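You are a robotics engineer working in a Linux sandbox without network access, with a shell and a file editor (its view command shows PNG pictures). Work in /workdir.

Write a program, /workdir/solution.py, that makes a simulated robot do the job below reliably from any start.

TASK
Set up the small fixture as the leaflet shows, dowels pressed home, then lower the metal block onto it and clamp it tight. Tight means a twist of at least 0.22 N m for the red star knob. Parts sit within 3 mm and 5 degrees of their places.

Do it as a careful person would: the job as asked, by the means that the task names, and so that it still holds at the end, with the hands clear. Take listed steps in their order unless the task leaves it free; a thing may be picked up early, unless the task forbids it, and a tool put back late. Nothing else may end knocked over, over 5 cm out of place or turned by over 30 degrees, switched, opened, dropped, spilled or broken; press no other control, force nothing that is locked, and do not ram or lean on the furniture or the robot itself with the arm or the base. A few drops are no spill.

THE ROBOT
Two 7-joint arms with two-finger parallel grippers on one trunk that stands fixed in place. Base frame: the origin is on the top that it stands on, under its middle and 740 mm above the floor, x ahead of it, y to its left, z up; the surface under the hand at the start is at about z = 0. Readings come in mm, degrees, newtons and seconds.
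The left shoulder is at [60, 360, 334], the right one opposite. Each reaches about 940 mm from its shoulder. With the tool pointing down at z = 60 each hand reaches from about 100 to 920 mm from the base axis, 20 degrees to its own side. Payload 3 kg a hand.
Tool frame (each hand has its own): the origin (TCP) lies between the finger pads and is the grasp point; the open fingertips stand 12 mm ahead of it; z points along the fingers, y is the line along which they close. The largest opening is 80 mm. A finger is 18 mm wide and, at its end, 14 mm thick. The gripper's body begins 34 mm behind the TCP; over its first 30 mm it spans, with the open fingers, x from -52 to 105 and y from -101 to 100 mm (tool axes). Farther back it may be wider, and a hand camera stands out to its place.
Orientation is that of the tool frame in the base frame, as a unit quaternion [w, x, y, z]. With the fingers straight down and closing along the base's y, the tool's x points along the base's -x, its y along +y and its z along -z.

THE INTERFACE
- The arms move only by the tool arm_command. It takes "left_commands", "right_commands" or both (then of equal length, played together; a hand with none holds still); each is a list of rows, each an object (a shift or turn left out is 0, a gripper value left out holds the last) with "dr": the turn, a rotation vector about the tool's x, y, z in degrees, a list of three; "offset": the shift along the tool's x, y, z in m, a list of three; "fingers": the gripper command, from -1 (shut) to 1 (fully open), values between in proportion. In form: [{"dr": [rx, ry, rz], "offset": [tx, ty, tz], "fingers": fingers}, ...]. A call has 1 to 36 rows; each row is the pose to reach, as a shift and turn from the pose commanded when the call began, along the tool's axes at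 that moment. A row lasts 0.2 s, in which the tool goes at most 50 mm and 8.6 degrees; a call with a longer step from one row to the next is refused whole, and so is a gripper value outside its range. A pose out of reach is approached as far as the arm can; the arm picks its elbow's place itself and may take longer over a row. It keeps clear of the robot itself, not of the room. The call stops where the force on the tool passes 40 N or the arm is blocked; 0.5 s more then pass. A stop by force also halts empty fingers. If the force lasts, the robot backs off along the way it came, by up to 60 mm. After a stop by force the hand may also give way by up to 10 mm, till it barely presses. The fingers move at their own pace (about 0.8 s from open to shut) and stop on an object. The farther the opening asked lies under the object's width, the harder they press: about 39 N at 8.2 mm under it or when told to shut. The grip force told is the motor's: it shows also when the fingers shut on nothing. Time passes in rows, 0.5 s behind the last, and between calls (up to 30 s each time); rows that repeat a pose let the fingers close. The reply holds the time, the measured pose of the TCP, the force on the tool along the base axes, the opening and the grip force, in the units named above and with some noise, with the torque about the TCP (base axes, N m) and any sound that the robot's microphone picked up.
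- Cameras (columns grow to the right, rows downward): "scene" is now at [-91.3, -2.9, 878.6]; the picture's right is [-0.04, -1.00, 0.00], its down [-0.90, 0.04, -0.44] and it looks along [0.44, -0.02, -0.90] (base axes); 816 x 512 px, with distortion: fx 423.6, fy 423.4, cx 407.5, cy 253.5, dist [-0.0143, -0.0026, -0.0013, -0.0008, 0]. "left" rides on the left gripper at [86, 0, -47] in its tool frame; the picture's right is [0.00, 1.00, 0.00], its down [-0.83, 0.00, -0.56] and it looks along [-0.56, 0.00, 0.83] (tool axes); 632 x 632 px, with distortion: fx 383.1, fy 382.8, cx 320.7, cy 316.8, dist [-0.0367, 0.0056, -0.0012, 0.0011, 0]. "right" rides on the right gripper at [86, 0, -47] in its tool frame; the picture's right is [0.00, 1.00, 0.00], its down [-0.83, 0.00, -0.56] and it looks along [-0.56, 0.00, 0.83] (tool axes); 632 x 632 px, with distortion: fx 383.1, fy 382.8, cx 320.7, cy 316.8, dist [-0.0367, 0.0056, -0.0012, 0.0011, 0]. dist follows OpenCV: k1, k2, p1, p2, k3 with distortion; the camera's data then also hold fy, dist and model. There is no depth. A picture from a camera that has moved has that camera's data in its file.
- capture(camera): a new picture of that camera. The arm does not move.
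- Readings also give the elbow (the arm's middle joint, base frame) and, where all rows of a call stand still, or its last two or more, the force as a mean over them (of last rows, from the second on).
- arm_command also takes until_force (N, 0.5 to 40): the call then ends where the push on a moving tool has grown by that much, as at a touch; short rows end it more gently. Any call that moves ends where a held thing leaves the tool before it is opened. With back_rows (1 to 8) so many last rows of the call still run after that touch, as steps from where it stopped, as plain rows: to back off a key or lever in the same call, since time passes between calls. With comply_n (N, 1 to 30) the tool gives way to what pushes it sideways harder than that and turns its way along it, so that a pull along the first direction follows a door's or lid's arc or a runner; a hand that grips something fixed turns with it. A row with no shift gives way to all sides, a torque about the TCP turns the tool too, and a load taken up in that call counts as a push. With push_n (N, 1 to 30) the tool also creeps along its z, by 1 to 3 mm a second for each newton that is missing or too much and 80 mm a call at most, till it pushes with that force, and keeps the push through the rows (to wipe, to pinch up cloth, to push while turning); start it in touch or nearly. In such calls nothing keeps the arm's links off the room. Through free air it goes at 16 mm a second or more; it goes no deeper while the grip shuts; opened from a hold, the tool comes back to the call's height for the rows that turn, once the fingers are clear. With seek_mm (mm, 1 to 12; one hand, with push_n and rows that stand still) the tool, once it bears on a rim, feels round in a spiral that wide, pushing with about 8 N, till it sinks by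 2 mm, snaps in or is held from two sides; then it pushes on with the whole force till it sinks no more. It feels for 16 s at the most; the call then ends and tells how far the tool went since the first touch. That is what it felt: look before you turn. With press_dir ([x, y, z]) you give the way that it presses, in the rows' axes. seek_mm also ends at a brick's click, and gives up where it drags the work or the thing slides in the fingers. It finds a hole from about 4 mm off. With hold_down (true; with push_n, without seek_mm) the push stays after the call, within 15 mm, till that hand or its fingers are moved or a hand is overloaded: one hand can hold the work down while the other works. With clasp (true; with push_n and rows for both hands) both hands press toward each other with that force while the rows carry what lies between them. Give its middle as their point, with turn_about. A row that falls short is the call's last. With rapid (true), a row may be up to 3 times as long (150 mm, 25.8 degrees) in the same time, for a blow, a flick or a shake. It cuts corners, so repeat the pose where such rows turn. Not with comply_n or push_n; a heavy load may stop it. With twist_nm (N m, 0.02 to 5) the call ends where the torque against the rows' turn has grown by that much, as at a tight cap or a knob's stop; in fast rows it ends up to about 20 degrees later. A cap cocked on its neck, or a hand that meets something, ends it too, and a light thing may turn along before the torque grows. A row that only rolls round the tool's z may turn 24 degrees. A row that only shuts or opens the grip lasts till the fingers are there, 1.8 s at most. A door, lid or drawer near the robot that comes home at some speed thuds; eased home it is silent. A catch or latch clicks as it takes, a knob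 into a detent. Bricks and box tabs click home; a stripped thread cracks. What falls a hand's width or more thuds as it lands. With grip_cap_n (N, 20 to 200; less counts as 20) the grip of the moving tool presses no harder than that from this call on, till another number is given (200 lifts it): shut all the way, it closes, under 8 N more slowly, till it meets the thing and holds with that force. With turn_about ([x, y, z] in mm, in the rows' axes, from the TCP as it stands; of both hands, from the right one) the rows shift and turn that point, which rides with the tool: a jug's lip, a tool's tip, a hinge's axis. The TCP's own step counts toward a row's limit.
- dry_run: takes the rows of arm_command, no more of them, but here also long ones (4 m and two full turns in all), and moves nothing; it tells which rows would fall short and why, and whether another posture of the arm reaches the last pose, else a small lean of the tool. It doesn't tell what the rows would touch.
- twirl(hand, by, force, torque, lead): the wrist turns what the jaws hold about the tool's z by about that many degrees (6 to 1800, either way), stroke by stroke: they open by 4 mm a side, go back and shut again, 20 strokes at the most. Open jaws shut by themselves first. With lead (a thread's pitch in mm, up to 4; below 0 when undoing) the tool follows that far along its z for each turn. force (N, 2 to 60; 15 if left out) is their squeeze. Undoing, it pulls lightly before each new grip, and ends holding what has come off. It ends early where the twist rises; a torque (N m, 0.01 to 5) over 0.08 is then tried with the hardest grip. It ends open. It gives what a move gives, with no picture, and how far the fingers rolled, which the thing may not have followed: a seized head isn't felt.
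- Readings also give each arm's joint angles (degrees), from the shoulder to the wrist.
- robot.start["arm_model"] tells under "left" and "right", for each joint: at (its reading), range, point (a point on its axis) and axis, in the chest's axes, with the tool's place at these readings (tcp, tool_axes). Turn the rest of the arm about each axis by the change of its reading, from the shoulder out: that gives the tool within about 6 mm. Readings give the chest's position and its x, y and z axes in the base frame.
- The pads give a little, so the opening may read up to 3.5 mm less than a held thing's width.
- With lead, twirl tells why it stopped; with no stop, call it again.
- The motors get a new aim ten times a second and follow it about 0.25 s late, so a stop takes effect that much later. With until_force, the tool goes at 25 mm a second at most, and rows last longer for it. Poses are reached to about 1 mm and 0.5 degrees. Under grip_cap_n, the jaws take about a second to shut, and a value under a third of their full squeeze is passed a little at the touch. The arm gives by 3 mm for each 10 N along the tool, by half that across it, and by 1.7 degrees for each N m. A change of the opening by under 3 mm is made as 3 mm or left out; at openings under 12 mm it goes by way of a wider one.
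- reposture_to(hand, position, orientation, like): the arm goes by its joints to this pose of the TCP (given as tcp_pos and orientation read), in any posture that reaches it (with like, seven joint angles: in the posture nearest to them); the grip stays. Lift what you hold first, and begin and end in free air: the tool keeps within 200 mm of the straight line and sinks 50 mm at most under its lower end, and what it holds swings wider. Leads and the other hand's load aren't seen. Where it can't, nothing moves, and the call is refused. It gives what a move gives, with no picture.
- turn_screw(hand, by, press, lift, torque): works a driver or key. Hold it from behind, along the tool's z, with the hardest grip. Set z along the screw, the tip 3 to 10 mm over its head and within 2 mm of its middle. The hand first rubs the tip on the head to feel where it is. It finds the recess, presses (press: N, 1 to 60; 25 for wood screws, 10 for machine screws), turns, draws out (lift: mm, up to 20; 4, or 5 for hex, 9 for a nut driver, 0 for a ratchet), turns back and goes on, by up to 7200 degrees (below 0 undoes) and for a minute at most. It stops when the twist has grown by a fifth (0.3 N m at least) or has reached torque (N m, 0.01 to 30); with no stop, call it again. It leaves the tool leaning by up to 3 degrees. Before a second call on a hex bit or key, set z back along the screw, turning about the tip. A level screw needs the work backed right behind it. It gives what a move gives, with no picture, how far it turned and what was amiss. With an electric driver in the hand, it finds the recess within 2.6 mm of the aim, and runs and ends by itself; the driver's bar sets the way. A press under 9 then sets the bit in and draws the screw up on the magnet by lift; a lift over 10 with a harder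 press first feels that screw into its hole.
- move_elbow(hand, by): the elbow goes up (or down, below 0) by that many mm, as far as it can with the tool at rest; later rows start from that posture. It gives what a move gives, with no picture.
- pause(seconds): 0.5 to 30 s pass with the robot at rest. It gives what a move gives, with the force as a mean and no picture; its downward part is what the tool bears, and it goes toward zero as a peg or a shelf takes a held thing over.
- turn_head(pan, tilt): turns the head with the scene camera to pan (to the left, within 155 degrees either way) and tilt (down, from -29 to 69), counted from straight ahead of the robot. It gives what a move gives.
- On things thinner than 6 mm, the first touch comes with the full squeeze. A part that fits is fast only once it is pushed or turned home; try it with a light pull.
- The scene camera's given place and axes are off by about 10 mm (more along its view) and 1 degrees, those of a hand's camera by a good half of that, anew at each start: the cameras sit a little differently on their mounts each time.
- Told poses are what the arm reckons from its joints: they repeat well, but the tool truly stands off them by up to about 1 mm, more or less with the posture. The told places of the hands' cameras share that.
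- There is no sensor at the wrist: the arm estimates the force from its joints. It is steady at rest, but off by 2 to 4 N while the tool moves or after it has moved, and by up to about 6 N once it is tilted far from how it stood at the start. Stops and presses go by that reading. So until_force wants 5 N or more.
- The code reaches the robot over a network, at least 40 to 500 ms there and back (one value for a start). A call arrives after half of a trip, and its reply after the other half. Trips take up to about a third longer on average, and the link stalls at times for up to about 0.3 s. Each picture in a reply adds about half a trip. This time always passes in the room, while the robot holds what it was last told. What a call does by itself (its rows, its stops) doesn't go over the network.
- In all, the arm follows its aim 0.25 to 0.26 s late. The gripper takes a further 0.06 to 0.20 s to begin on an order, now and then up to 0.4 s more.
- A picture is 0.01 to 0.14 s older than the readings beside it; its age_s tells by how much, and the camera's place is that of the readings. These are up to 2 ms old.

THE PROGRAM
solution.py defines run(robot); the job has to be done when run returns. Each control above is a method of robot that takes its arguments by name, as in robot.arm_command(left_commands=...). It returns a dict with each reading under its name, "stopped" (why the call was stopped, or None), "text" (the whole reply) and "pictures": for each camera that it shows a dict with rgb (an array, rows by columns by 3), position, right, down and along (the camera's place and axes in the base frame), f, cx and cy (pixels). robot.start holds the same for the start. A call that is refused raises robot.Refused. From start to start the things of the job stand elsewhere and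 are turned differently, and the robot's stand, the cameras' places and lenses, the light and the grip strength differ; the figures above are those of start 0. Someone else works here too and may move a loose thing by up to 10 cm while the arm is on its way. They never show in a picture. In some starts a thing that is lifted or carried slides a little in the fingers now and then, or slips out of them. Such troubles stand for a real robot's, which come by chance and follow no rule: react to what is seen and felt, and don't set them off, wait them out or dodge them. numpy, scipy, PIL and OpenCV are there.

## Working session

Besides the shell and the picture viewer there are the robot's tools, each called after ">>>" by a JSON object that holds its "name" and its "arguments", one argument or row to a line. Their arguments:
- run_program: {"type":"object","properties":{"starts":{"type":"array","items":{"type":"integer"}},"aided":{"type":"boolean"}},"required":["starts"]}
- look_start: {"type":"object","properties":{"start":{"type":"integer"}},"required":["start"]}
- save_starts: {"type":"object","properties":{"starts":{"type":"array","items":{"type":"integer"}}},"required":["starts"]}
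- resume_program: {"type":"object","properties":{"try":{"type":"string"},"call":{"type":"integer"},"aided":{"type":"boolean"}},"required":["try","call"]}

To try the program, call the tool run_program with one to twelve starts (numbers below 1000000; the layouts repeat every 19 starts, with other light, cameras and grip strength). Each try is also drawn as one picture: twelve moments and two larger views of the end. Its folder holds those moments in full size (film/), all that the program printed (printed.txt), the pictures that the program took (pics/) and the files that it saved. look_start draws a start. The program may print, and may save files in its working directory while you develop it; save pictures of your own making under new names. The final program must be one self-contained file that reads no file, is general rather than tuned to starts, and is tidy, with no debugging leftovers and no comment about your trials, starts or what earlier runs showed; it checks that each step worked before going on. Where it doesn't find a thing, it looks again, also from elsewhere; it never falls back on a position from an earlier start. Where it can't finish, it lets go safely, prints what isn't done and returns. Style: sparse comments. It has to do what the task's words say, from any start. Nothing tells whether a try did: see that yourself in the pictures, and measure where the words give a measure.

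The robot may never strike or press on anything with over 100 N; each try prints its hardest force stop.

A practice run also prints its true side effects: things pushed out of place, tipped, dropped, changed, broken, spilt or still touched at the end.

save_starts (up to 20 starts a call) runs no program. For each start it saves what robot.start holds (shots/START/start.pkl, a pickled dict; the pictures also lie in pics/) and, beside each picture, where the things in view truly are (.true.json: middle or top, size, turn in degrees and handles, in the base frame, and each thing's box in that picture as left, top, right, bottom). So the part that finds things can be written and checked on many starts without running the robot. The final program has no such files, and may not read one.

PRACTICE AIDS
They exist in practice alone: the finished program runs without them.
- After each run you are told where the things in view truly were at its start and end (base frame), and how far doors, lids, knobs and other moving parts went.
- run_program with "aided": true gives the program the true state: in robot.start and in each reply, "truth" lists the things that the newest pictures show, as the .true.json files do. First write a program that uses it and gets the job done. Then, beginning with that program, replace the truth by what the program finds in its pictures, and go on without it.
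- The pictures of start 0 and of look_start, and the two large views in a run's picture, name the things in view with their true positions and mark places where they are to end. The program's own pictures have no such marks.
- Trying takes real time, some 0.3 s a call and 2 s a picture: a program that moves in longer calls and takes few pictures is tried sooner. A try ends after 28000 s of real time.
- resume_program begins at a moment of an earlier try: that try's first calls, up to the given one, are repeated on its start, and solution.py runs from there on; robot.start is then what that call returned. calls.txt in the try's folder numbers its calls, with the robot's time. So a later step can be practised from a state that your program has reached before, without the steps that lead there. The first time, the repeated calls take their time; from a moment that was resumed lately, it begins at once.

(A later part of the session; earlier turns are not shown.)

```bash
cd /workdir && sed -n 261,771p src/6_*.py
```

```text
        if last is not None:
            yield last[:3, 3]
        yield from apply(fixture, [(65, 35, 10), (65, -35, 10), (130, 0, 10), (0, 0, 10)])
        with contextlib.suppress(Trouble):
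            self.search(name)
            yield self.things[name][:3, 3]

    def locate(self, name):
        """Finds a fallen part. A dowel mirrors the mat, so a weak match counts if the next spot has none better."""
        seeds = [self.things["fixture"] @ raised(SEATS[name], 3)] + ([self.things[name]] if name in self.things else [])
        overview, tried, found = self.overview, [], []
        for spot in self.likely_spots(name):
            if all(norm(spot - other) > 15 for other in tried):
                tried.append(spot)
                found.append(self.hunt(name, spot, seeds))
                T, share = max(found, key=lambda pair: pair[1])
                if share > (0.38 if len(found) == 2 and name in DOWELS else 0.5):
                    self.things[name] = T
                    self.lost_at.pop(name, None)
                    self.overview = self.overview[0], dict(self.things), self.overview[2]
                    return T
        self.overview = overview
        raise Trouble(f"the {name} is nowhere to be seen")


class Job(Workplace):
    """Handles the parts."""

    def fittings(self, name):
        """The ways to hold a part so that it can be fitted: cost, arm, grasp, width and seat."""
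        found = []
        for arm in self.arms:
            room = self.room(arm, name)
            for grasp, width, cost in grasps(name):
                strain = room.strain([arm.fixture @ seat @ grasp for seat in seats(name)], width + 8, (0, 30, 60, 90))
                found += [(cost + strain[k], arm, grasp, width, seats(name)[k])
                          for k in strain.argsort()[:3] if np.isfinite(strain[k])]
        return found

    def picks(self, name, poses, ways):
        """Pairs poses of a part with ways to hold it, cheapest first."""
        found = []
        for arm in self.arms:
            pairs = [(way, T) for way in ways if way[1] is arm for T in poses]
            for width in {way[3] for way, _ in pairs}:
                some = [(way, T) for way, T in pairs if way[3] == width]
                strain = self.room(arm, name).strain([T @ way[2] for way, T in some], width + JAW_SLACK,
                                                     swing=ways[0][4] is None)
                found += [(way[0] + cost, T, *way[1:]) for (way, T), cost in zip(some, strain) if np.isfinite(cost)]
        return sorted(found, key=lambda pick: pick[0])

    def way_to(self, arm, T, width):
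        self.make_way(arm)
        arm.raise_elbow()
        return self.room(arm).route(arm.pose, raised(T, 50), width + JAW_SLACK) + [T]

    def holds(self, name, T, ways, tries=12):
        """The picks of a part at T that the robot says it can go for, cheapest first."""
        asked = dict.fromkeys(self.arms, 0)
        for pick in self.picks(name, alike(name, T), ways):
            _, place, arm, grasp, width, _ = pick
            asked[arm] += 1
            if asked[arm] <= tries and arm.can_follow(self.way_to(arm, place @ grasp, width)):
                yield pick

    def can_carry(self, arm, name, grasp, width, T, goal, over, rise=np.inf, plain=False):
        """Whether the arm can go for the part and take it from T to the goal, rising no more than `rise`."""
        hold = squared(name, grasp)
        start, end = raised(T @ grasp, 25), raised(goal @ hold, over)
        on = self.room(arm, name).route(start, end, width, placed(inv(hold), SHAPES[name].boxes)) + [goal @ hold]
        return (max(P[2, 3] for P in on) < max(start[2, 3], end[2, 3]) + rise
                and (not plain or arm.chain.solve(on)[1].min() > 2)
                and arm.can_follow(self.way_to(arm, T @ grasp, width), on))

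    def bring(self, name):
        """Picks a part up, first moving it to where it can be taken the right way if need be. Gives arm and seat."""
        ways = self.fittings(name)
        for _ in range(4):
            self.inspect(name)
            for _, T, arm, grasp, width, seat in self.holds(name, self.things[name], ways):
                if self.can_carry(arm, name, grasp, width, T, arm.fixture @ seat, ENTRIES[name][0] + 25, plain=True):
                    self.pick(arm, name, T, grasp, width)
                    return arm, seat
            for arm in self.arms:
                self.park(arm)
            if not (self.carry_off(name, self.shifts(name, ways)) or self.drag(name)):
                break
        raise Trouble(f"the {name} cannot be taken the right way")

    def rough_ways(self, name):
        """The ways to hold a part just to move it. Those that would swing it against something cost more."""
        T, ways = self.things[name], []
        points = near(self.room(self.arms[0], name).goods, T[:3, 3], 90)
        for grasp, width, cost in rough_grasps(name) if lies_level(name, T) else list(any_grasps(name, T, []))[::15]:
            jams = distance(points, boxes_of({name: T @ grasp @ inv(squared(name, grasp))})) < 0
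            ways += [(cost + 4 * jams, arm, grasp, width, None) for arm in self.arms]
        return ways

    def free_spots(self, name, start):
        """Open places on the mat, the best first."""
        points = self.room(self.arms[0], name).points[:, :2]
        radius, rated = norm(SHAPES[name].half), []
        for spot in itertools.product(range(160, 540, 40), range(-440, 441, 40)):
            clear = norm(points - spot, axis=1).min() - radius
            if clear > 20:
                rated.append((norm(start - spot) / 100 + 6 * max(0, 1 - clear / 100), spot))
        return [spot for _, spot in sorted(rated)]

    def carry_off(self, name, moves):
        """Makes the first of the moves that the arm can make, if possible one that stays low. Tells whether it did."""
        low, any_height = itertools.tee(itertools.islice(moves, 60))
        for some, rise in ((itertools.islice(low, 30), 45), (any_height, np.inf)):
            for arm, grasp, width, T, goal in some:
                if self.can_carry(arm, name, grasp, width, T, goal, 25, rise):
                    self.pick(arm, name, T, grasp, width)
                    self.put_down(arm, goal @ squared(name, grasp))
                    return True
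        return False

    def shifts(self, name, ways):
        """Moves that set a part down where it can be taken in one of the ways; the awkward ones come last."""
        holds = list(itertools.islice(self.holds(name, self.things[name], self.rough_ways(name), 40), 5))
        start, ways, awkward = on_table(name, self.things[name]), sorted(ways, key=lambda way: way[0])[:10], []
        for spot in self.free_spots(name, start[:2, 3])[:40:2] if holds else ():
            onward = self.picks(name, [moved(start, spot, turn) for turn in range(0, 360, 30)], ways)
            for (cost, place, *_), (_, T, arm, grasp, width, _) in itertools.product(onward[:3], holds):
                way = 0, arm, squared(name, grasp), width, None
                for strain, goal, *_ in self.picks(name, alike(name, place), [way])[:1]:
                    if cost + strain < ways[0][0] + 5.5:
                        yield arm, grasp, width, T, goal
                    else:
                        awkward.append((cost + strain, (arm, grasp, width, T, goal)))
        yield from (move for _, move in sorted(awkward, key=lambda pair: pair[0]))

    def turns(self, name):
        """Moves that set a fallen part down on the open mat, as near to its right attitude as one grasp allows."""
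        T = self.things[name]
        spots, onward = self.free_spots(name, T[:2, 3])[:50:5], {}
        for grasp, width, rest in turnings(name, T, near(self.room(self.arms[0], name).points, T[:3, 3], 150)):
            side = tuple(rest[2, :3].round())
            for _, place, arm, *_ in self.holds(name, T, [(0, arm, grasp, width, None) for arm in self.arms]):
                if side not in onward:
                    onward[side] = self.further_turns(name, rest)
                goals = [moved(rest, spot, turn) for spot in spots for turn in range(0, 360, 30)]
                found = self.picks(name, goals, [(0, arm, grasp, width, None)])
                next_picks = self.picks(name, [pick[1] for pick in found], onward[side])
                later = {id(goal): cost for cost, goal, *_ in next_picks[::-1]}
                found.sort(key=lambda pick: pick[0] + later.get(id(pick[1]), 20) + norm((pick[1] - T)[:3, 3]) / 100)
                for _, goal, *_ in found[:4]:
                    yield arm, grasp, width, place, goal

    def further_turns(self, name, T):
        """The ways to hold a part that stands at T with which it can be turned nearer to its right attitude."""
        left = turns_left(name, T[2, :3])
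        return [(0, arm, grasp, width, None) for grasp, width, rest in (turnings(name, T, []) if left else ())
                if turns_left(name, rest[2, :3]) < left for arm in self.arms][:8]

    def is_seated(self, name, T):
        off = inv(self.things["fixture"] @ SEATS[name]) @ T
        upright = abs(off[2, 2]) if QUARTER_TURNS[name][2] == QUARTER_TURNS[name][3] else off[2, 2]
        return (norm(off[:2, 3]) < 2.5 and -3 < off[2, 3] < (13 if name in ROUND else 2)
                and upright > np.cos(np.radians(5)) and (name in ROUND or angle_between(off[:3, 0], X) < 4))

    def set_right(self, name):
        """Turns a fallen part until it lies on the mat as it should, unless it has fallen into its place."""
        for _ in range(6):
            T = self.locate(name)
            if self.is_seated(name, T):
                self.members[name] = SEATS[name]
                del self.things[name]
            if name in self.members or lies_right(name, T):
                return self.fallen.remove(name)
            helpful, any_turn = itertools.tee(self.turns(name))
            left = max(1, turns_left(name, T[2, :3]))
            helpful = itertools.takewhile(lambda move: turns_left(name, move[4][2, :3]) < left, helpful)
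            shifts = self.shifts(name, self.fittings(name)) if lies_level(name, T) else ()
            if not (any(self.carry_off(name, moves) for moves in (helpful, shifts, any_turn)) or self.drag(name)):
                break
        on_base = norm((T - self.things["fixture"])[:3, 3]) < 125 and T[2, 3] < POST_TOP
        if not (on_base and name in DOWELS and "plate" in self.members):
            raise Trouble(f"the {name} cannot be set right")
        self.uncover(name)

    def tows(self, name):
        """Straight tows that take a part through free space to where a hand can grip it, the easiest first."""
        T, room, rough, found = self.things[name], self.room(self.arms[0], name), self.rough_ways(name), []
        for bearing in heading(T) + np.arange(0, 360, 30):
            for length in range(10, 260, 10):
                way = pose(yaw=bearing)[:3, 0] * length
                if distance(near(room.points, T[:3, 3] + way, 120), boxes_of({name: raised(shifted(T, way), 4)})) < 2:
                    break
                if length % 30 == 10:
                    picks = self.picks(name, alike(name, shifted(T, way)), rough)
                    found += [(length / 60 + pick[0], way) for pick in picks[:1]]
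        for _, way in sorted(found, key=lambda tow: tow[0])[:20]:
            if norm(way) > 20 and any(self.holds(name, shifted(T, way), rough, 2)):
                yield way

    def drag(self, name):
        """Tows a part that no hand can grip toward the open, under the shut fingertips. Tells whether it could try."""
        T, poses = self.things[name], np.array(presses(name, self.things[name]))
        rooms = [self.room(arm, name) for arm in self.arms]
        fitting = [(room, poses[np.isfinite(room.strain(poses, 0, swing=True))]) for room in rooms]
        fitting = [(room, some) for room, some in fitting if len(some)]
        for way in self.tows(name) if fitting else ():
            options = []
            for room, some in fitting:
                strain = np.max([room.strain([shifted(P, way * t) for P in some], 0, swing=True)
                                 for t in np.linspace(0, 1, 6)], 0)
                offsets = (some - T)[:, :3, 3]
                costs = strain - offsets @ way / norm(way) / 20 + np.abs((offsets * some[:, :3, 1]).sum(1)) / 8
                options += [(cost, room, P) for cost, P in zip(costs, some) if np.isfinite(cost)]
            for _, room, P in sorted(options, key=lambda option: option[0])[:8]:
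                arm = room.arm
                self.make_way(arm)
                if arm.can_follow(self.room(arm).route(arm.pose, raised(P, 25), 0), [P, shifted(P, way)]):
                    self.tow(arm, name, P, way)
                    return True
        return False

    def tow(self, arm, name, start, way):
        arm.set_opening(0)
        arm.tried.append(start)
        self.travel(arm, raised(start, 25))
        if not arm.follow([raised(start, -4)], 2, until_force=6):
            pressed = raised(arm.pose, -2)
            arm.follow([pressed] * 3 + [shifted(pressed, way)], 5, until_force=20)
            self.things[name] = shifted(self.things[name], way)
        arm.follow([raised(arm.pose, 40)], 8)

    def uncover(self, name):
        """Takes the plate off again for as long as it takes to fetch a dowel from under it."""
        self.things["plate"] = self.things["fixture"] @ self.members.pop("plate")
        with contextlib.suppress(Trouble):
            for arm in self.arms:
                self.park(arm)
            if self.carry_off("plate", self.shifts("plate", self.fittings("plate"))):
                self.survey()
                self.persist(lambda: self.set_right(name), lambda: self.recover(name), 4)
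        self.recover("plate")
        self.persist(lambda: self.mount("plate"), lambda: self.recover("plate"), 10)

    def pick(self, arm, name, T, grasp, width):
        """Goes down over a part, looking again on the way, and lifts it."""
        others, model = boxes_of(self.known(arm, name)), whole(name) if name in self.fallen else name
        arm.set_opening(width + JAW_SLACK)
        arm.tried.append(T @ grasp)
        self.travel(arm, raised(T @ grasp, 50))
        if not self.room(arm, name).arm_is_clear(arm.joint_points() - 50 * Z, 57):
            raise Trouble(f"the {arm.side} forearm has no room")
        seen, fits = refit(arm.view(), model, T, others)
        if fits < 0.25:
            raise Trouble(f"the {name} is no longer where it was")
        if fits > 0.45:
            T = seen
        if not all(arm.follow([raised(T @ grasp, z)], step, until_force=10) for z, step in ((22, 10), (5, 4), (0, 3))):
            raise Trouble(f"the fingers met something beside the {name}")
        view = arm.view()
        if len(visible_edges(view, alone(model), T, others)) > 20 and refit(view, model, T, others, 1.5)[1] < 0.15:
            raise Trouble(f"the {name} is not between the fingers")
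        arm.set_opening(0)
        hold, sizes = squared(name, grasp), 2 * SHAPES[name].half
        if arm.opening < min(width, sizes @ np.abs(hold[:3, 1])) - 12 or np.abs(arm.opening + 1 - sizes).min() > 3:
            if name == "thin" and abs(arm.opening + 1 - WIDTHS["thick"]) < 1.5:
                self.swap_dowels(T)
            arm.set_opening(width + JAW_SLACK)
            raise Trouble(f"the {name} was not gripped well")
        arm.held, arm.grip, arm.gripped = name, self.between_pads(inv(arm.pose) @ T, inv(hold)), arm.opening
        if not arm.follow([raised(arm.pose, 25)], 8, settle=2):
            raise Trouble(f"the {name} was not lifted")

    @staticmethod
    def between_pads(grip, planned):
        """A part's pose in the hand, as the closing jaws leave it."""
        off = untwist(grip @ inv(planned))
        return twist(off * (1, 0, 1, 0, 1, 0)) @ planned

    def put_down(self, arm, goal, over=25):
        """Sets the held part down on the table, in the attitude that it was to have with the tool at the goal."""
        name, place = arm.held, goal @ arm.grip
        self.travel(arm, raised(goal, over))
        if name in self.fallen and self.find_grip(arm, arm.view()):
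            corrected = place @ inv(arm.grip)
            if hand_fits(corrected, arm.opening, []):
                goal = corrected
        arm.follow([raised(goal, 12), raised(goal, -3)], 2, until_force=8)
        if not arm.holds():
            raise Trouble(f"the {name} slipped out")
        self.things[name] = arm.pose @ arm.grip
        self.let_go(arm)

    def put_back(self, arm):
        """Returns the held part to where it lay. One that is not seen in the fingers may hang down, and goes high."""
        over = 25 if self.find_grip(arm, arm.view()) else STUD_TOP + 2 * SHAPES[arm.held].half.max()
        goal = self.things[arm.held] @ inv(arm.grip)
        arm.follow([raised(arm.pose, max(30, goal[2, 3] + over - arm.pose[2, 3]))], 8)
        self.put_down(arm, goal, over)

    def let_go(self, arm):
        arm.set_opening(arm.opening + 10)
        arm.held = None
        arm.follow([raised(arm.pose, 45)], 8)

    def find_grip(self, arm, view):
        """Measures how the part sits in the fingers. Tells whether it was seen."""
        name = arm.held
        spread = [1, 1, 1, 0.3, 2, 0.3] if name in ROUND else [4, 1.5, 4, 0.5, 5, 0.5]
        members, part, fits = alone(whole(name) if name in self.fallen else name), None, 0
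        for slide in (0, -3, 3, -7, 7):
            for side, tilt in itertools.product((0, -2.5, 2.5), (0, -5, 5, -10, 10, -16, 16)) if fits < 0.8 else ():
                start = arm.pose @ pose(CAMERA[:3, 1] * slide + (0, side, 0), pitch=tilt) @ arm.grip
                T, share = fit([view], members, start, spread, (), (9, 6, 3, 2, 1.5), arm.pose)
                if share - abs(tilt) / 300 > fits + 0.02:
                    part, fits = T, share - abs(tilt) / 300
        if fits > 0.35:
            arm.grip = inv(arm.pose) @ part
        return fits > 0.35

    def watch(self, arm):
        """Measures, in one picture, how the part sits in the fingers and where the fixture is."""
        view = arm.view()
        if not (arm.holds() and self.find_grip(arm, view)):
            raise Trouble(f"the {arm.held} does not sit in the fingers")
        return self.fixture_in(arm, view, placed(arm.pose, arm.load()))

    def fixture_in(self, arm, view, boxes):
        boxes = boxes + boxes_of(self.known(arm, *self.members))
        fixture, fits = fit([view], self.members, arm.fixture, [2, 2, 1, 0.15, 0.15, 0.5], boxes)
        return fixture if fits > 0.5 else arm.fixture

    def lower(self, arm, seat):
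        """Lowers the held part to its seat. Where it bears on a rim, it looks again, and then feels for the way in."""
        name = arm.held
        entry, slack, force = ENTRIES[name]
        self.travel(arm, raised(arm.fixture @ seat, entry + 25) @ inv(arm.grip))
        for feels in (0, 2, 2):
            goal = self.watch(arm) @ seat @ inv(arm.grip)
            if all(arm.follow([raised(goal, entry + height)], 5, settle=2, until_force=12) for height in (12, 6, 3)):
                for feel in range(feels + 1):
                    if feel:
                        arm.command([{}] * 3, push_n=8, seek_mm=4, press_dir=(-arm.pose[2, :3]).tolist())
                        goal[:2, 3] = arm.pose[:2, 3]
                    arm.follow([raised(goal, -2 * (name not in DOWELS))], 1.5, until_force=force)
                    short = arm.pose[2, 3] - goal[2, 3]
                    if arm.holds() and short < slack:
                        return raised(seat, short if name in ROUND else 0)
            if not arm.holds():
                raise Trouble(f"the {name} slipped out")
            arm.follow([raised(arm.pose, goal[2, 3] + entry + 25 - arm.pose[2, 3])], 5, settle=2)
        raise Trouble(f"the {name} does not go home")

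    def measure(self, arm, name, seat):
        """How far a part is off a seat, along the fixture's axes, by the hand's picture. None if it is not there."""
        view = arm.view()
        fixture = self.fixture_in(arm, view, boxes_of({name: arm.fixture @ seat}))
        others = boxes_of(self.known(arm, name))
        T, fits = max((fit([view], alone(name), fixture @ raised(seat, lift), [2, 2, 4, 1, 1, 1], others)
                       for lift in (0, -3, 3)), key=lambda found: round(found[1], 1))
        T = inv(fixture) @ T
        return T[:3, 3] - seat[:3, 3] if fits > 0.4 and angle_between(T[:3, 2], seat[:3, 2]) < 4 else None

    def confirm(self, arm, name, seat, slack=3):
        for again in (False, True):
            if again:
                arm, _ = self.look_at(apply(arm.fixture, seat[:3, 3]), pitches=(15, 0, 30), without=[name])
            off = self.measure(arm, name, seat)
            if off is not None and norm(off[:2]) < 2.5 and abs(off[2]) < slack:
                return
        raise Trouble(f"the {name} is not at its place")

    def go_over(self, point, opening, name):
        """Sets a hand upright 25 mm over a point of the fixture. Gives the arm and the tool's pose at that point."""
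        poses = [tool(apply(self.things["fixture"], point + (0, 0, 25)), yaw) for yaw in range(0, 360, 30)]
        arm = self.go_to_best(poses, opening, 10, without=[name])
        return arm, tool(apply(arm.fixture, point), heading(arm.pose))

    def press(self, name):
        """Presses a dowel home with the shut fingertips, giving way to what pushes them sideways."""
        arm, goal = self.go_over(SEATS[name][:3, 3] + (0, 0, 14 + tip_depth(0)), 0, name)
        arm.follow([raised(goal, 13)], 4, settle=3)
        rest = arm.force
        arm.follow([raised(goal, 5)], 1.5, settle=3)
        for _ in range(16):
            push, short = arm.force - rest, arm.pose[2, 3] - goal[2, 3]
            if arm.stopped or short < -3 or short < 1.5 and push[2] > 24:
                break
            arm.follow([shifted(arm.pose, (*0.13 * push[:2], -6 if push[2] > 34 else -1.2))], 3, settle=3)
        short = arm.pose[2, 3] - goal[2, 3]
        arm.follow([raised(arm.pose, 40)], 8)
        if short < -3:
            self.things[name] = arm.fixture @ self.members.pop(name)
            raise Trouble(f"the {name} is not in its hole")
        if short > 1.5:
            raise Trouble(f"the {name} is not pressed home")

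    def tighten(self):
        """Runs the knob down the stud until it takes the twist. The fingertips stay well over the strap."""
        arm, over = self.go_over(SEATS["knob"][:3, 3] + (0, 0, 15), 58, "knob")
        goal = raised(over, -7)
        if self.measure(arm, "knob", raised(SEATS["knob"], 5)) is None or not arm.follow([goal], 4, until_force=12):
            raise Trouble("the knob is not on the stud")
        for _ in range(10):
            self.centre(arm, goal)
            arm.read(self.robot.twirl(hand=arm.side, by=720, force=20, torque=TWIST, lead=1.25))
            # The reading is rough, so the twist has to pass its mark amply, and twice.
            if arm.stopped and all(self.turn_on(arm, goal, share * TWIST) > 1.6 * TWIST for share in (2, 3)):
                arm.follow([raised(arm.pose, 45)], 8)
                return self.confirm(arm, "knob", SEATS["knob"])
        raise Trouble("the knob does not get tight")

    @staticmethod
    def centre(arm, goal):
        """Opens the jaws, winds the wrist back and sets the jaws evenly round the knob."""
        arm.set_opening(58)
        arm.follow(arm.chain.sweep(arm.pose, goal, arm.joints[6], 1))
        arm.follow([goal])

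    def turn_on(self, arm, goal, limit):
        """Turns the knob in small steps till the twist is at the limit or the pads pass a lobe. Gives its peak."""
        self.centre(arm, goal)
        arm.read(self.robot.pause(seconds=1))
        rest, twists, peak = arm.moment[2], [0, 0], 0
        arm.set_opening(0)
        while len(twists) < 30 and peak < limit and not arm.stopped:
            arm.command([{"dr": [0, 0, 2]}] * 4)
            twists.append(arm.moment[2] - rest)
            peak = max(peak, np.median(twists[-3:]))
        self.centre(arm, goal)
        return peak

    def mount(self, name):
        if name in self.fallen:
            self.set_right(name)
        if name not in self.members:
            arm, seat = self.bring(name)
            seat = self.lower(arm, seat)
            self.let_go(arm)
            self.confirm(arm, name, seat, 7 if name in ROUND else 3)
            self.members[name] = SEATS[name]
            del self.things[name]
        if name in DOWELS:
            self.press(name)
        elif name == "knob":
            self.tighten()

    def recover(self, name):
        """Frees the hands after a step that went wrong. The part may then lie anyhow."""
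        if name not in self.members:
            self.fallen.add(name)
        for arm in self.arms:
            arm.read(self.robot.pause(seconds=0.5))
            if arm.held and not arm.holds():
                self.lost_at[arm.held], arm.held = arm.pose[:2, 3], None
            if arm.held:
                self.put_back(arm)
            elif arm.pose[2, 3] < 250:
                arm.follow([raised(arm.pose, 60)], 8)

    def prepare(self):
        """Finds the things with the head's camera; then the fixture, and what was hidden, with the hands'."""
        for arm in self.arms:
            arm.follow([raised(arm.pose, arm.home[2, 3] - arm.pose[2, 3])])
        self.survey()
        for pan, tilt in ((0, 62), (0, 52), (12, 66), (-12, 66)):
            if not {"fixture", "leaflet"} <= self.things.keys():
                self.robot.turn_head(pan=pan, tilt=tilt)
                self.survey()
        if "fixture" not in self.things:
            raise Trouble("the fixture is nowhere to be seen")
        for arm in self.arms:
            self.calibrate(arm)
        for spot in SEARCH_SPOTS:
            if FACES.keys() - self.things.keys():
                self.look_over(spot)

    def persist(self, step, remedy, tries):
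        """Repeats a step until it works, with a remedy after each failure."""
        for attempt in range(tries):
            try:
                if attempt:
                    remedy()
                return step()
            except (Trouble, self.robot.Refused) as trouble:
                print("Trouble:", trouble)
        raise Trouble("giving up")

    def stand_down(self):
        """Sets down what a hand still holds, and takes both hands clear."""
        for arm in self.arms:
            if arm.holds():
                with contextlib.suppress(Trouble, self.robot.Refused):
                    self.put_back(arm)
            with contextlib.suppress(Trouble, self.robot.Refused):
                if arm.held:
                    arm.follow([raised(arm.pose, 10 - arm.pose[2, 3])], 4, until_force=8)
                    self.let_go(arm)
                self.park(arm)

    def work(self):
        to_do = list(STEPS)
        with contextlib.suppress(Trouble):
            self.persist(self.prepare, self.things.clear, 3)
            for name in STEPS:
                self.persist(lambda: self.mount(name), lambda: self.recover(name), 10)
                to_do.remove(name)
        self.stand_down()
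        print("Not done: " + ", ".join(STEPS[name] for name in to_do) if to_do else "Done: the block is clamped.")


def run(robot):
    Job(robot).work()
```

```bash
cd /workdir && cat dev/debug.py dev/lg.sh dev/sum.sh dev/mk.sh; ls runs/045_start86 | head -50; W=190 dev/lg.sh 045_start86 0 9999 | tail -80
```

```text
import pickle, time, functools
np.set_printoptions(suppress=True, precision=1, linewidth=200)
NAMES = {'pallet plate': 'plate', 'metal block': 'block', 'clamp strap': 'strap', 'thin dowel': 'thin', 'thick dowel': 'thick',
         'red star knob': 'knob', 'leaflet': 'leaflet', 'dowel holder': 'holder'}
DBG = dict(n=0, depth=0, job=None, stack=[], calls=0, clock=0)
_LOG = open('log.txt', 'w'); _print = print
def _log(*a): _print(' ' * DBG['depth'], *a, file=_LOG, flush=True)
def print(*a):
    _log('PRINT', *a)
    if str(a[0]).startswith(('Trouble', 'Not', 'Done')): _print(*a)
def _short(x):
    if isinstance(x, Arm): return x.side
    if isinstance(x, np.ndarray) and x.shape == (4, 4): return f'<{x[:3, 3]} y{heading(x):.1f}>'
    if isinstance(x, np.ndarray) and x.shape == (3,): return str(x)
    if isinstance(x, tuple): return '(' + ', '.join(_short(y) for y in x) + ')'
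    return str(x)[:40] if isinstance(x, (str, int, float, bool, type(None), np.floating)) else type(x).__name__
class _Robot:
    def __init__(s, r): s.r = r; s.start = r.start; s.Refused = r.Refused
    def __getattr__(s, k):
        f = getattr(s.r, k)
        def g(**kw):
            DBG['calls'] += 1
            try: r = f(**kw)
            except s.Refused as e: _log('REFUSED', k, e); raise
            DBG['clock'] = r.get('clock', DBG['clock'])
            if k == 'dry_run':
                if 'fall short' in r['text']: _log('dry_run:', r['text'][:200].replace('\n', ' '))
            elif k == 'capture':
                DBG['n'] += 1; cam = kw['camera']; job = DBG['job']; arm = next((a for a in job.arms if a.side == cam), None)
                tag = [t for t in DBG['stack'] if t not in ('look_at',)][-1:]
                d = dict(pic=r['pictures'][cam], truth=r.get('truth'), things=dict(job.things), members=dict(job.members), shift=job.scene_shift)
                if arm: d.update(mount=arm.mount, tool=arm.pose, opening=arm.opening, fixture=arm.fixture, held=arm.held, grip=arm.grip)
                pickle.dump(d, open(f"{DBG['n']:03d}_{cam[0]}_{''.join(tag)}.pkl", 'wb'))
                t = [(t['centre'], t['yaw'], t['tilt']) for t in r.get('truth') or [] if NAMES.get(t['name']) == DBG.get('part')]
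                _log(f"pic {DBG['n']:03d} {cam} #{DBG['calls']}", *t)
            else:
                h = kw.get('hand') or ('left' if 'left_commands' in kw else 'right')
                extra = [l for l in r['text'].split('\n') if not l.startswith(('left_', 'right_', 'chest', 'head', 'clock', 'left joints', 'right joints', 'stops so far', 'hardest press'))]
                _log(f"#{DBG['calls']} t{DBG['clock']:.0f} {k[:6]} {h[0]}", np.array(r[h + '_tcp_pos']), 'f', np.array(r[h + '_contact_force']), *(['mz', r[h + '_moment'][2]] if 'turn_on' in DBG['stack'] else []), 'o', r[h + '_gripper_width'], 'q', np.round(r[h + '_joint angles']).astype(int),
                     {a: b for a, b in kw.items() if not a.endswith('commands') and a not in ('hand', 'position', 'orientation', 'like')} or '', ' | '.join(extra)[:330].replace('; the commanded pose now lies on the row\'s line, as far along as the tool got', '').replace('the force on the tool changed by as much as was asked', 'TOUCH'))
            return r
        return g
def _trace(cls, names):
    for n in names.split():
        if not hasattr(cls, n): continue
        def wrap_(f, n=n):
            def g(self, *a, **k):
                if n == 'mount':
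                    DBG['part'] = a[0]
                    state = dict(things=self.things, members=self.members, scene_shift=self.scene_shift, arms=[(x.mount, x.fixture) for x in self.arms], start={k: v for k, v in self.robot.start.items() if k != 'pictures'})
                    pickle.dump(state, open(f"state_{a[0]}_{DBG['calls']}.st", 'wb'))
                _log('>', n, *map(_short, a[:3])); DBG['depth'] += 1; DBG['stack'].append(n)
                try:
                    r = f(self, *a, **k)
                    if n in ('measure', 'turn_on') or n == 'find_grip' and not r: _log('PRINT', n, _short(r))
                    elif r is not None and n not in ('look_at', 'go_to_best'): _log('=', r if n == 'survey' else _short(r))
                    if n == 'calibrate': _log(untwist(a[0].fixture), untwist(a[0].mount))
                    if n == 'inspect': _log(_short(self.things[a[0]]))
                    if n in ('pick', 'watch'): _log('grip', a[0].grip[:3, 3], a[0].grip[:3, 2] * 100)
                    return r
                finally: DBG['depth'] -= 1; DBG['stack'].pop()
            return g
        setattr(cls, n, wrap_(getattr(cls, n)))
_trace(Job, 'survey search calibrate inspect bring carry_off drag pick put_down put_back let_go watch lower press mount recover tighten confirm locate hunt uncover tow set_right find_grip measure turn_on')
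_fit = fit
def fit(view, members, T, *a, **k):
    U, q = _fit(view, members, T, *a, **k)
    if DBG['stack'] and (DBG['stack'][-1] in ('pick',) or DBG['stack'][-1] == 'measure' or DBG['stack'][-1] == 'watch' and 'fixture' in members):
        _log('fit', '+'.join(members), U[:3, 3] - T[:3, 3], untwist(inv(T) @ U)[3:], 'q %.2f' % q, 'at', U[:3, 3])
    return U, q
_best = Hunt.best
def _best2(self, seeds, leaning):
    T, q = _best(self, seeds, leaning); _log('PRINT best', leaning, _short(T), T is not None and T[2, :3] * 100, 'q %.2f' % q); return T, q
Hunt.best = _best2
_init = Job.__init__
def _init2(self, robot):
    DBG['job'] = self; _init(self, _Robot(robot))
Job.__init__ = _init2

_work = Job.work
def _work2(self):
    if self.robot.start['clock'] < 1: return _work(self)
    path, *fallen = open('/workdir/dev/resume.txt').read().split(); self.fallen = set(fallen)
    st = pickle.load(open(path, 'rb'))
    self.things, self.members, self.scene_shift = st['things'], st['members'], st['scene_shift']
    for a, (m, f) in zip(self.arms, st['arms']): a.mount, a.fixture = m, f
    self.prepare = self.survey
    first = path.split('state_')[1].split('_')[0]
    global STEPS
    STEPS = {k: STEPS[k] for k in list(STEPS)[list(STEPS).index(first):]}
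    _work(self)
Job.work = _work2

class _Quit(BaseException): pass
_persist = Job.persist
def _persist2(self, step, remedy, tries):
    return _persist(self, step, remedy, min(tries, 7))
Job.persist = _persist2
#!/bin/bash
# lg.sh run from to : compact log
sed -n "${2:-1},${3:-\$}p" /workdir/runs/$1/log.txt | sed -E 's/(row [0-9]+), [0-9, ]*, ([0-9]+) \(/\1-\2 (/; s/; short by.*//; s/hand would fall short//; s/ +/ /g; s/; the commanded pose is now the measured one//; s/, .press_dir.: [^]]*\]//; s/arm_co //' | grep -vE "> survey" | uniq -c | sed -E 's/^ +1 //; s/^ +//' | cut -c1-${W:-150}
#!/bin/bash
# summary of a run's log
for d in "$@"; do echo "== $d"; grep -nE "PRINT|> (mount|carry_off|hunt|drag|search|recover|pick)|heard|stopped|REFUSED|darkness" $d/log.txt | grep -v "'until_force': 7} stopped" | sed -E 's/ +/ /g; s/PRINT //' | cut -c1-${W:-170}; done
#!/bin/bash
cd /workdir; python3 - "$@" <<'PY'
import sys,glob
parts=[open(f).read().rstrip('\n')+'\n' for f in sorted(glob.glob('src/[1-9]_*.py'))+sys.argv[1:]]
open('solution.py','w').write('\n\n'.join(parts))
compile(open('solution.py').read(),'solution.py','exec')
PY
001_s_survey.pkl
002_l_calibrate.pkl
003_l_calibrate.pkl
004_l_calibrate.pkl
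005_l_calibrate.pkl
006_r_calibrate.pkl
007_r_calibrate.pkl
008_r_calibrate.pkl
009_r_calibrate.pkl
010_s_survey.pkl
011_l_inspect.pkl
012_r_pick.pkl
013_r_pick.pkl
014_r_watch.pkl
015_r_measure.pkl
016_s_survey.pkl
017_l_inspect.pkl
018_l_inspect.pkl
019_l_pick.pkl
020_l_pick.pkl
021_l_watch.pkl
022_l_measure.pkl
023_s_survey.pkl
024_l_inspect.pkl
025_l_pick.pkl
026_l_pick.pkl
027_l_watch.pkl
028_l_measure.pkl
029_s_survey.pkl
030_l_inspect.pkl
031_r_pick.pkl
032_r_pick.pkl
033_r_watch.pkl
034_r_measure.pkl
035_s_survey.pkl
036_r_inspect.pkl
037_l_pick.pkl
038_l_pick.pkl
039_l_watch.pkl
040_l_watch.pkl
041_l_measure.pkl
042_s_survey.pkl
043_r_inspect.pkl
044_l_pick.pkl
045_l_pick.pkl
046_s_survey.pkl
047_r_locate.pkl
048_l_hunt.pkl
049_l_hunt.pkl
050_l_hunt.pklsed: -e expression #1, char 7: invalid usage of line address 0
```

```bash
cd /workdir && W=190 dev/lg.sh 045_start89 0 9999 | cut -c1-190 | head -260
```

```text
sed: -e expression #1, char 7: invalid usage of line address 0
```

```bash
cd /workdir && grep -n "mount knob" runs/045_start86/log.txt runs/045_start89/log.txt; n=$(grep -n "mount knob" runs/045_start86/log.txt | head -1 | cut -d: -f1); W=170 dev/lg.sh 045_start86 $n | grep -v dry_run | head -120
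```

```text
runs/045_start86/log.txt:353: > mount knob
runs/045_start86/log.txt:387: > mount knob
runs/045_start86/log.txt:428: > mount knob
runs/045_start86/log.txt:463: > mount knob
runs/045_start86/log.txt:509: > mount knob
runs/045_start86/log.txt:542: > mount knob
runs/045_start86/log.txt:578: > mount knob
runs/045_start89/log.txt:705: > mount knob
runs/045_start89/log.txt:757: > mount knob
runs/045_start89/log.txt:842: > mount knob
runs/045_start89/log.txt:938: > mount knob
runs/045_start89/log.txt:1042: > mount knob
> mount knob
> bring knob
> inspect knob
#269 t568 l [467.1 490.6 358.1] f [-0.1 -1.4 -0.6] o 33.5 q [-28 -22 10 138 5 64 -65] 
#270 t571 l [428.9 617.6 400.3] f [-0.8 -0.8 0.1] o 33.5 q [-40 -19 5 129 1 70 -36] 
pic 042 scene #271 ([444.0, -191.0, 12.0], -41.0, 0)
= []
#274 t580 r [ 463.1 -222.6 136.9] f [-0.8 -0.1 -1.3] o 79.9 q [-23 7 34 144 34 46 43] 
pic 043 right #275 ([444.0, -191.0, 12.0], -41.0, 0)
<[ 444.9 -191.8 11.5] y12.0>
#277 t588 r [ 430.7 -619.8 400.2] f [-0.4 -1. -0.8] o 79.9 q [-42 -19 6 129 2 70 -37] 
> pick left knob <[ 444.9 -191.8 11.5] y48.0>
#280 t592 l [428.8 617.6 400.2] f [-0.8 -0.7 -0.3] o 53.7 q [-40 -19 5 129 1 70 -36] 
#282 t601 l [439.8 -83.4 198.8] f [-2.7 1. -1.1] o 53.7 q [ -1 25 53 118 -27 50 109] 
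#283 t604 l [ 445.8 -192.2 66.1] f [-1.7 0.8 -1.2] o 53.7 q [ 41 44 15 97 -16 42 113] 
pic 044 left #284 ([444.0, -191.0, 12.0], -41.0, 0)
fit knob [-1.2 2.1 0. ] [ 0. -0. -0.] q 0.77 at [ 443.7 -189.7 11.5]
#285 t606 l [ 443.8 -189.8 37.7] f [-1.8 0.5 0. ] o 53.7 q [ 46 46 10 97 -12 38 111] {'until_force': 10} 
#286 t608 l [ 443.6 -189.6 20.8] f [-2.4 -0.4 0. ] o 53.7 q [ 49 48 7 96 -8 37 108] {'until_force': 10} 
#287 t609 l [ 443.4 -189.7 15. ] f [-2.1 -0.6 -0.2] o 53.7 q [ 49 48 7 96 -8 36 108] {'until_force': 10} 
pic 045 left #288 ([444.0, -191.0, 12.0], -41.0, 0)
fit knob [0.9 1.2 0.2] [-0. -0. 0.] q 0.95 at [ 444.6 -188.5 11.7]
#289 t612 l [ 443.3 -189.7 15.1] f [-2. -0.5 -0.1] o 38.3 q [ 49 48 7 96 -8 36 108] 
#290 t614 l [ 443.5 -189.8 40.7] f [ 1. 0. -1.4] o 38.3 q [ 48 45 7 97 -8 38 108] 
grip [-0.3 0. 3.6] [ 0.3 0. -100. ]
= (left, <[ 62. 0. 149.5] y-0.0>)
> lower left <[ 62. 0. 149.5] y-0.0>
#292 t617 l [ 412.7 -135.4 131.3] f [-2.3 -0.4 -1.1] o 0.0 q [ 44 26 11 114 -8 40 94] heard: thud | stopped in row 8 (left hand): the held thing left the tool
PRINT Trouble: the left arm was stopped on its way: stopped in row 8 (left hand): the held thing left the tool
> recover knob
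#293 t618 pause r [ 431.1 -619.4 400.2] f [-1.1 -2.2 -0.5] o 79.9 q [-42 -19 6 129 2 70 -37] {'seconds': 0.5} 
#294 t621 l [ 412.6 -135.2 192.1] f [-2.4 0.3 -2. ] o 0.0 q [ 43 20 12 114 -6 47 92] 
#295 t622 pause r [ 431.2 -619.4 400.1] f [-1.4 -1.7 -0.7] o 79.9 q [-42 -19 6 129 2 70 -37] {'seconds': 0.5} 
> mount knob
> set_right knob
> locate knob
#297 t630 l [429.3 590.6 398. ] f [-0.4 -0.4 -1.7] o 0.0 q [ 9 -28 -35 131 -16 72 -17] 
#298 t632 l [428.5 617.5 399.7] f [-0.5 -1.3 -1.8] o 0.0 q [ 9 -26 -38 129 -16 72 -21] 
#299 t633 repost l [428.6 617.5 399.2] f [-0.7 -0.5 -0.9] o 0.0 q [ -6 -22 -26 129 -11 71 -26] 
#300 t634 repost l [428.5 617.6 400.1] f [-0.6 0.3 -1.4] o 0.0 q [-19 -20 -14 129 -6 71 -30] 
#301 t636 repost l [428.8 617.4 399.4] f [-1.1 0. -1.6] o 0.0 q [-34 -19 0 129 0 70 -35] 
pic 046 scene #302
= ['knob']
#305 t645 r [ 432.5 -123.6 295.5] f [ 0. 0.3 -0.2] o 79.9 q [ -9 4 42 118 -1 89 4] 
pic 047 right #306
> hunt knob [ 383.7 -111.2 10. ] list
#308 t653 r [ 428.6 -619.3 398.2] f [0.4 0.8 0.1] o 79.9 q [-41 -19 6 129 2 70 -37] 
#310 t656 l [428.6 617.7 399.8] f [-1.2 0.6 -1.8] o 79.9 q [-34 -19 0 129 0 70 -35] 
#312 t664 l [385.6 -26.4 199.9] f [-1. 0. -1.7] o 79.9 q [ 3 12 46 126 -3 56 33] 
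#313 t666 l [ 380.6 -110.4 163.8] f [-0.9 -1.4 -1. ] o 79.9 q [ 13 30 43 112 -13 59 43] 
pic 048 left #314
#317 t674 l [ 385.8 -111.7 162.4] f [-0.5 -0.2 -1.3] o 79.9 q [ 1 31 59 122 -57 50 -73] 
#318 t676 l [ 386.3 -112.5 162.7] f [-1.2 0.7 -1.9] o 79.9 q [ -6 34 64 126 -63 43 -99] 
pic 049 left #319
#322 t682 l [ 385.8 -108.2 162.3] f [-1. -0.9 -0.7] o 79.9 q [ 10 32 52 114 -44 62 -34] 
pic 050 left #323
PRINT best False <[ 400.6 -110.1 11.9] y2.0> [ -1.9 -1.6 -100. ] q 0.60
PRINT best True <[ 403.9 -110.3 11.3] y-176.5> [-26.1 3. 96.5] q 0.62
= (<[ 400.6 -110.1 11.9] y2.0>, 0.5997596153846154)
= <[ 400.6 -110.1 11.9] y2.0>
> carry_off knob takewhile
= False
> carry_off knob ()
= False
> carry_off knob _tee
= False
> drag knob
= False
PRINT Trouble: the knob cannot be set right
> recover knob
#324 t707 pause r [ 428.6 -619.2 398.2] f [-0.6 -0.4 -0.2] o 79.9 q [-41 -19 6 129 2 70 -37] {'seconds': 0.5} 
#325 t710 l [ 385.4 -108.5 222.3] f [ 0.6 0. -2.8] o 79.9 q [ 6 26 58 113 -38 67 -38] 
#326 t711 pause r [ 428.7 -619.1 398.2] f [-0.4 -0.5 -0.3] o 79.9 q [-41 -19 6 129 2 70 -37] {'seconds': 0.5} 
> mount knob
> set_right knob
> locate knob
#328 t719 l [423.2 588.4 402.1] f [-1.7 -1.6 0. ] o 79.9 q [-50 -24 16 132 6 72 -43] 
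#329 t721 l [428.2 618.2 400.2] f [-2.1 -0.6 0.5] o 79.9 q [-52 -20 15 129 5 70 -39] 
#330 t722 repost l [428.3 618.1 399.9] f [-0.8 0.3 0.7] o 79.9 q [-35 -20 0 130 0 70 -35] 
pic 051 scene #331
= ['knob']
> hunt knob [ 400.6 -110.1 11.9] list
#334 t732 l [401.1 -55.2 196. ] f [-3.5 1.3 0.2] o 79.9 q [ 6 20 45 119 -7 58 36] 
#335 t734 l [ 398.3 -108.3 163.5] f [-0.9 -1.3 0.2] o 79.9 q [ 14 31 41 110 -13 60 42] 
pic 052 left #336
#339 t742 l [ 402.4 -110.2 164.3] f [-0.8 -1.2 -1.3] o 79.9 q [ 1 32 58 120 -57 51 -71] 
#340 t745 l [ 403.8 -111.5 165.2] f [-1.1 0.6 -1.2] o 79.9 q [ -7 35 64 124 -63 43 -102] 
pic 053 left #341
#344 t749 l [ 402.4 -108. 164.2] f [-1.7 1.1 -0.1] o 79.9 q [ 6 32 55 116 -50 58 -50] 
pic 054 left #345
PRINT best False <[ 400.8 -110.2 12.1] y-66.6> [ -3.6 1.1 -99.9] q 0.56
PRINT best True <[ 401. -110.2 12.9] y3.7> [ -8.1 -3.5 -99.6] q 0.58
= (<[ 400.8 -110.2 12.1] y-66.6>, 0.5586452907986111)
= <[ 400.8 -110.2 12.1] y-66.6>
> carry_off knob takewhile
= False
> carry_off knob ()
= False
> carry_off knob _tee
= False
> drag knob
= False
PRINT Trouble: the knob cannot be set right
> recover knob
#346 t774 pause r [ 428.6 -619.3 398.2] f [-1.9 -1.8 -0.5] o 79.9 q [-41 -19 5 129 2 70 -37] {'seconds': 0.5} 
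#347 t777 l [ 402. -107.9 224.2] f [-0.3 -1.6 -1. ] o 79.9 q [ 2 26 60 115 -43 62 -56] 
#348 t778 pause r [ 428.6 -619.3 398.2] f [-1.8 -1.8 -0.6] o 79.9 q [-41 -19 5 129 2 70 -37] {'seconds': 0.5} 
> mount knob
> set_right knob
> locate knob
#350 t786 l [425. 588.4 401. ] f [-0.1 -3.1 -1.4] o 79.9 q [-55 -24 20 132 8 72 -45] 
#351 t788 l [428.3 618.1 400.1] f [-1.2 -1.4 -2.2] o 79.9 q [-57 -21 20 129 7 71 -41] 
#352 t789 repost l [429.1 618.2 399.4] f [-1.1 -0.7 -0.7] o 79.9 q [-46 -20 10 129 3 70 -38] 
#353 t790 repost l [429. 618.1 399.6] f [-1.9 -0.2 -1.4] o 79.9 q [-37 -19 2 129 0 70 -35] 
pic 055 scene #354
= ['knob']
> hunt knob [ 400.8 -110.2 12.1] list
#357 t800 l [400.6 -53.6 192. ] f [ 0.2 -0.3 -1.7] o 79.9 q [ 5 20 45 119 -8 58 37] 
#358 t802 l [ 397.2 -109.5 164.7] f [-1.1 -0.4 -0.8] o 79.9 q [ 14 31 42 110 -14 60 42] 
pic 056 left #359
```

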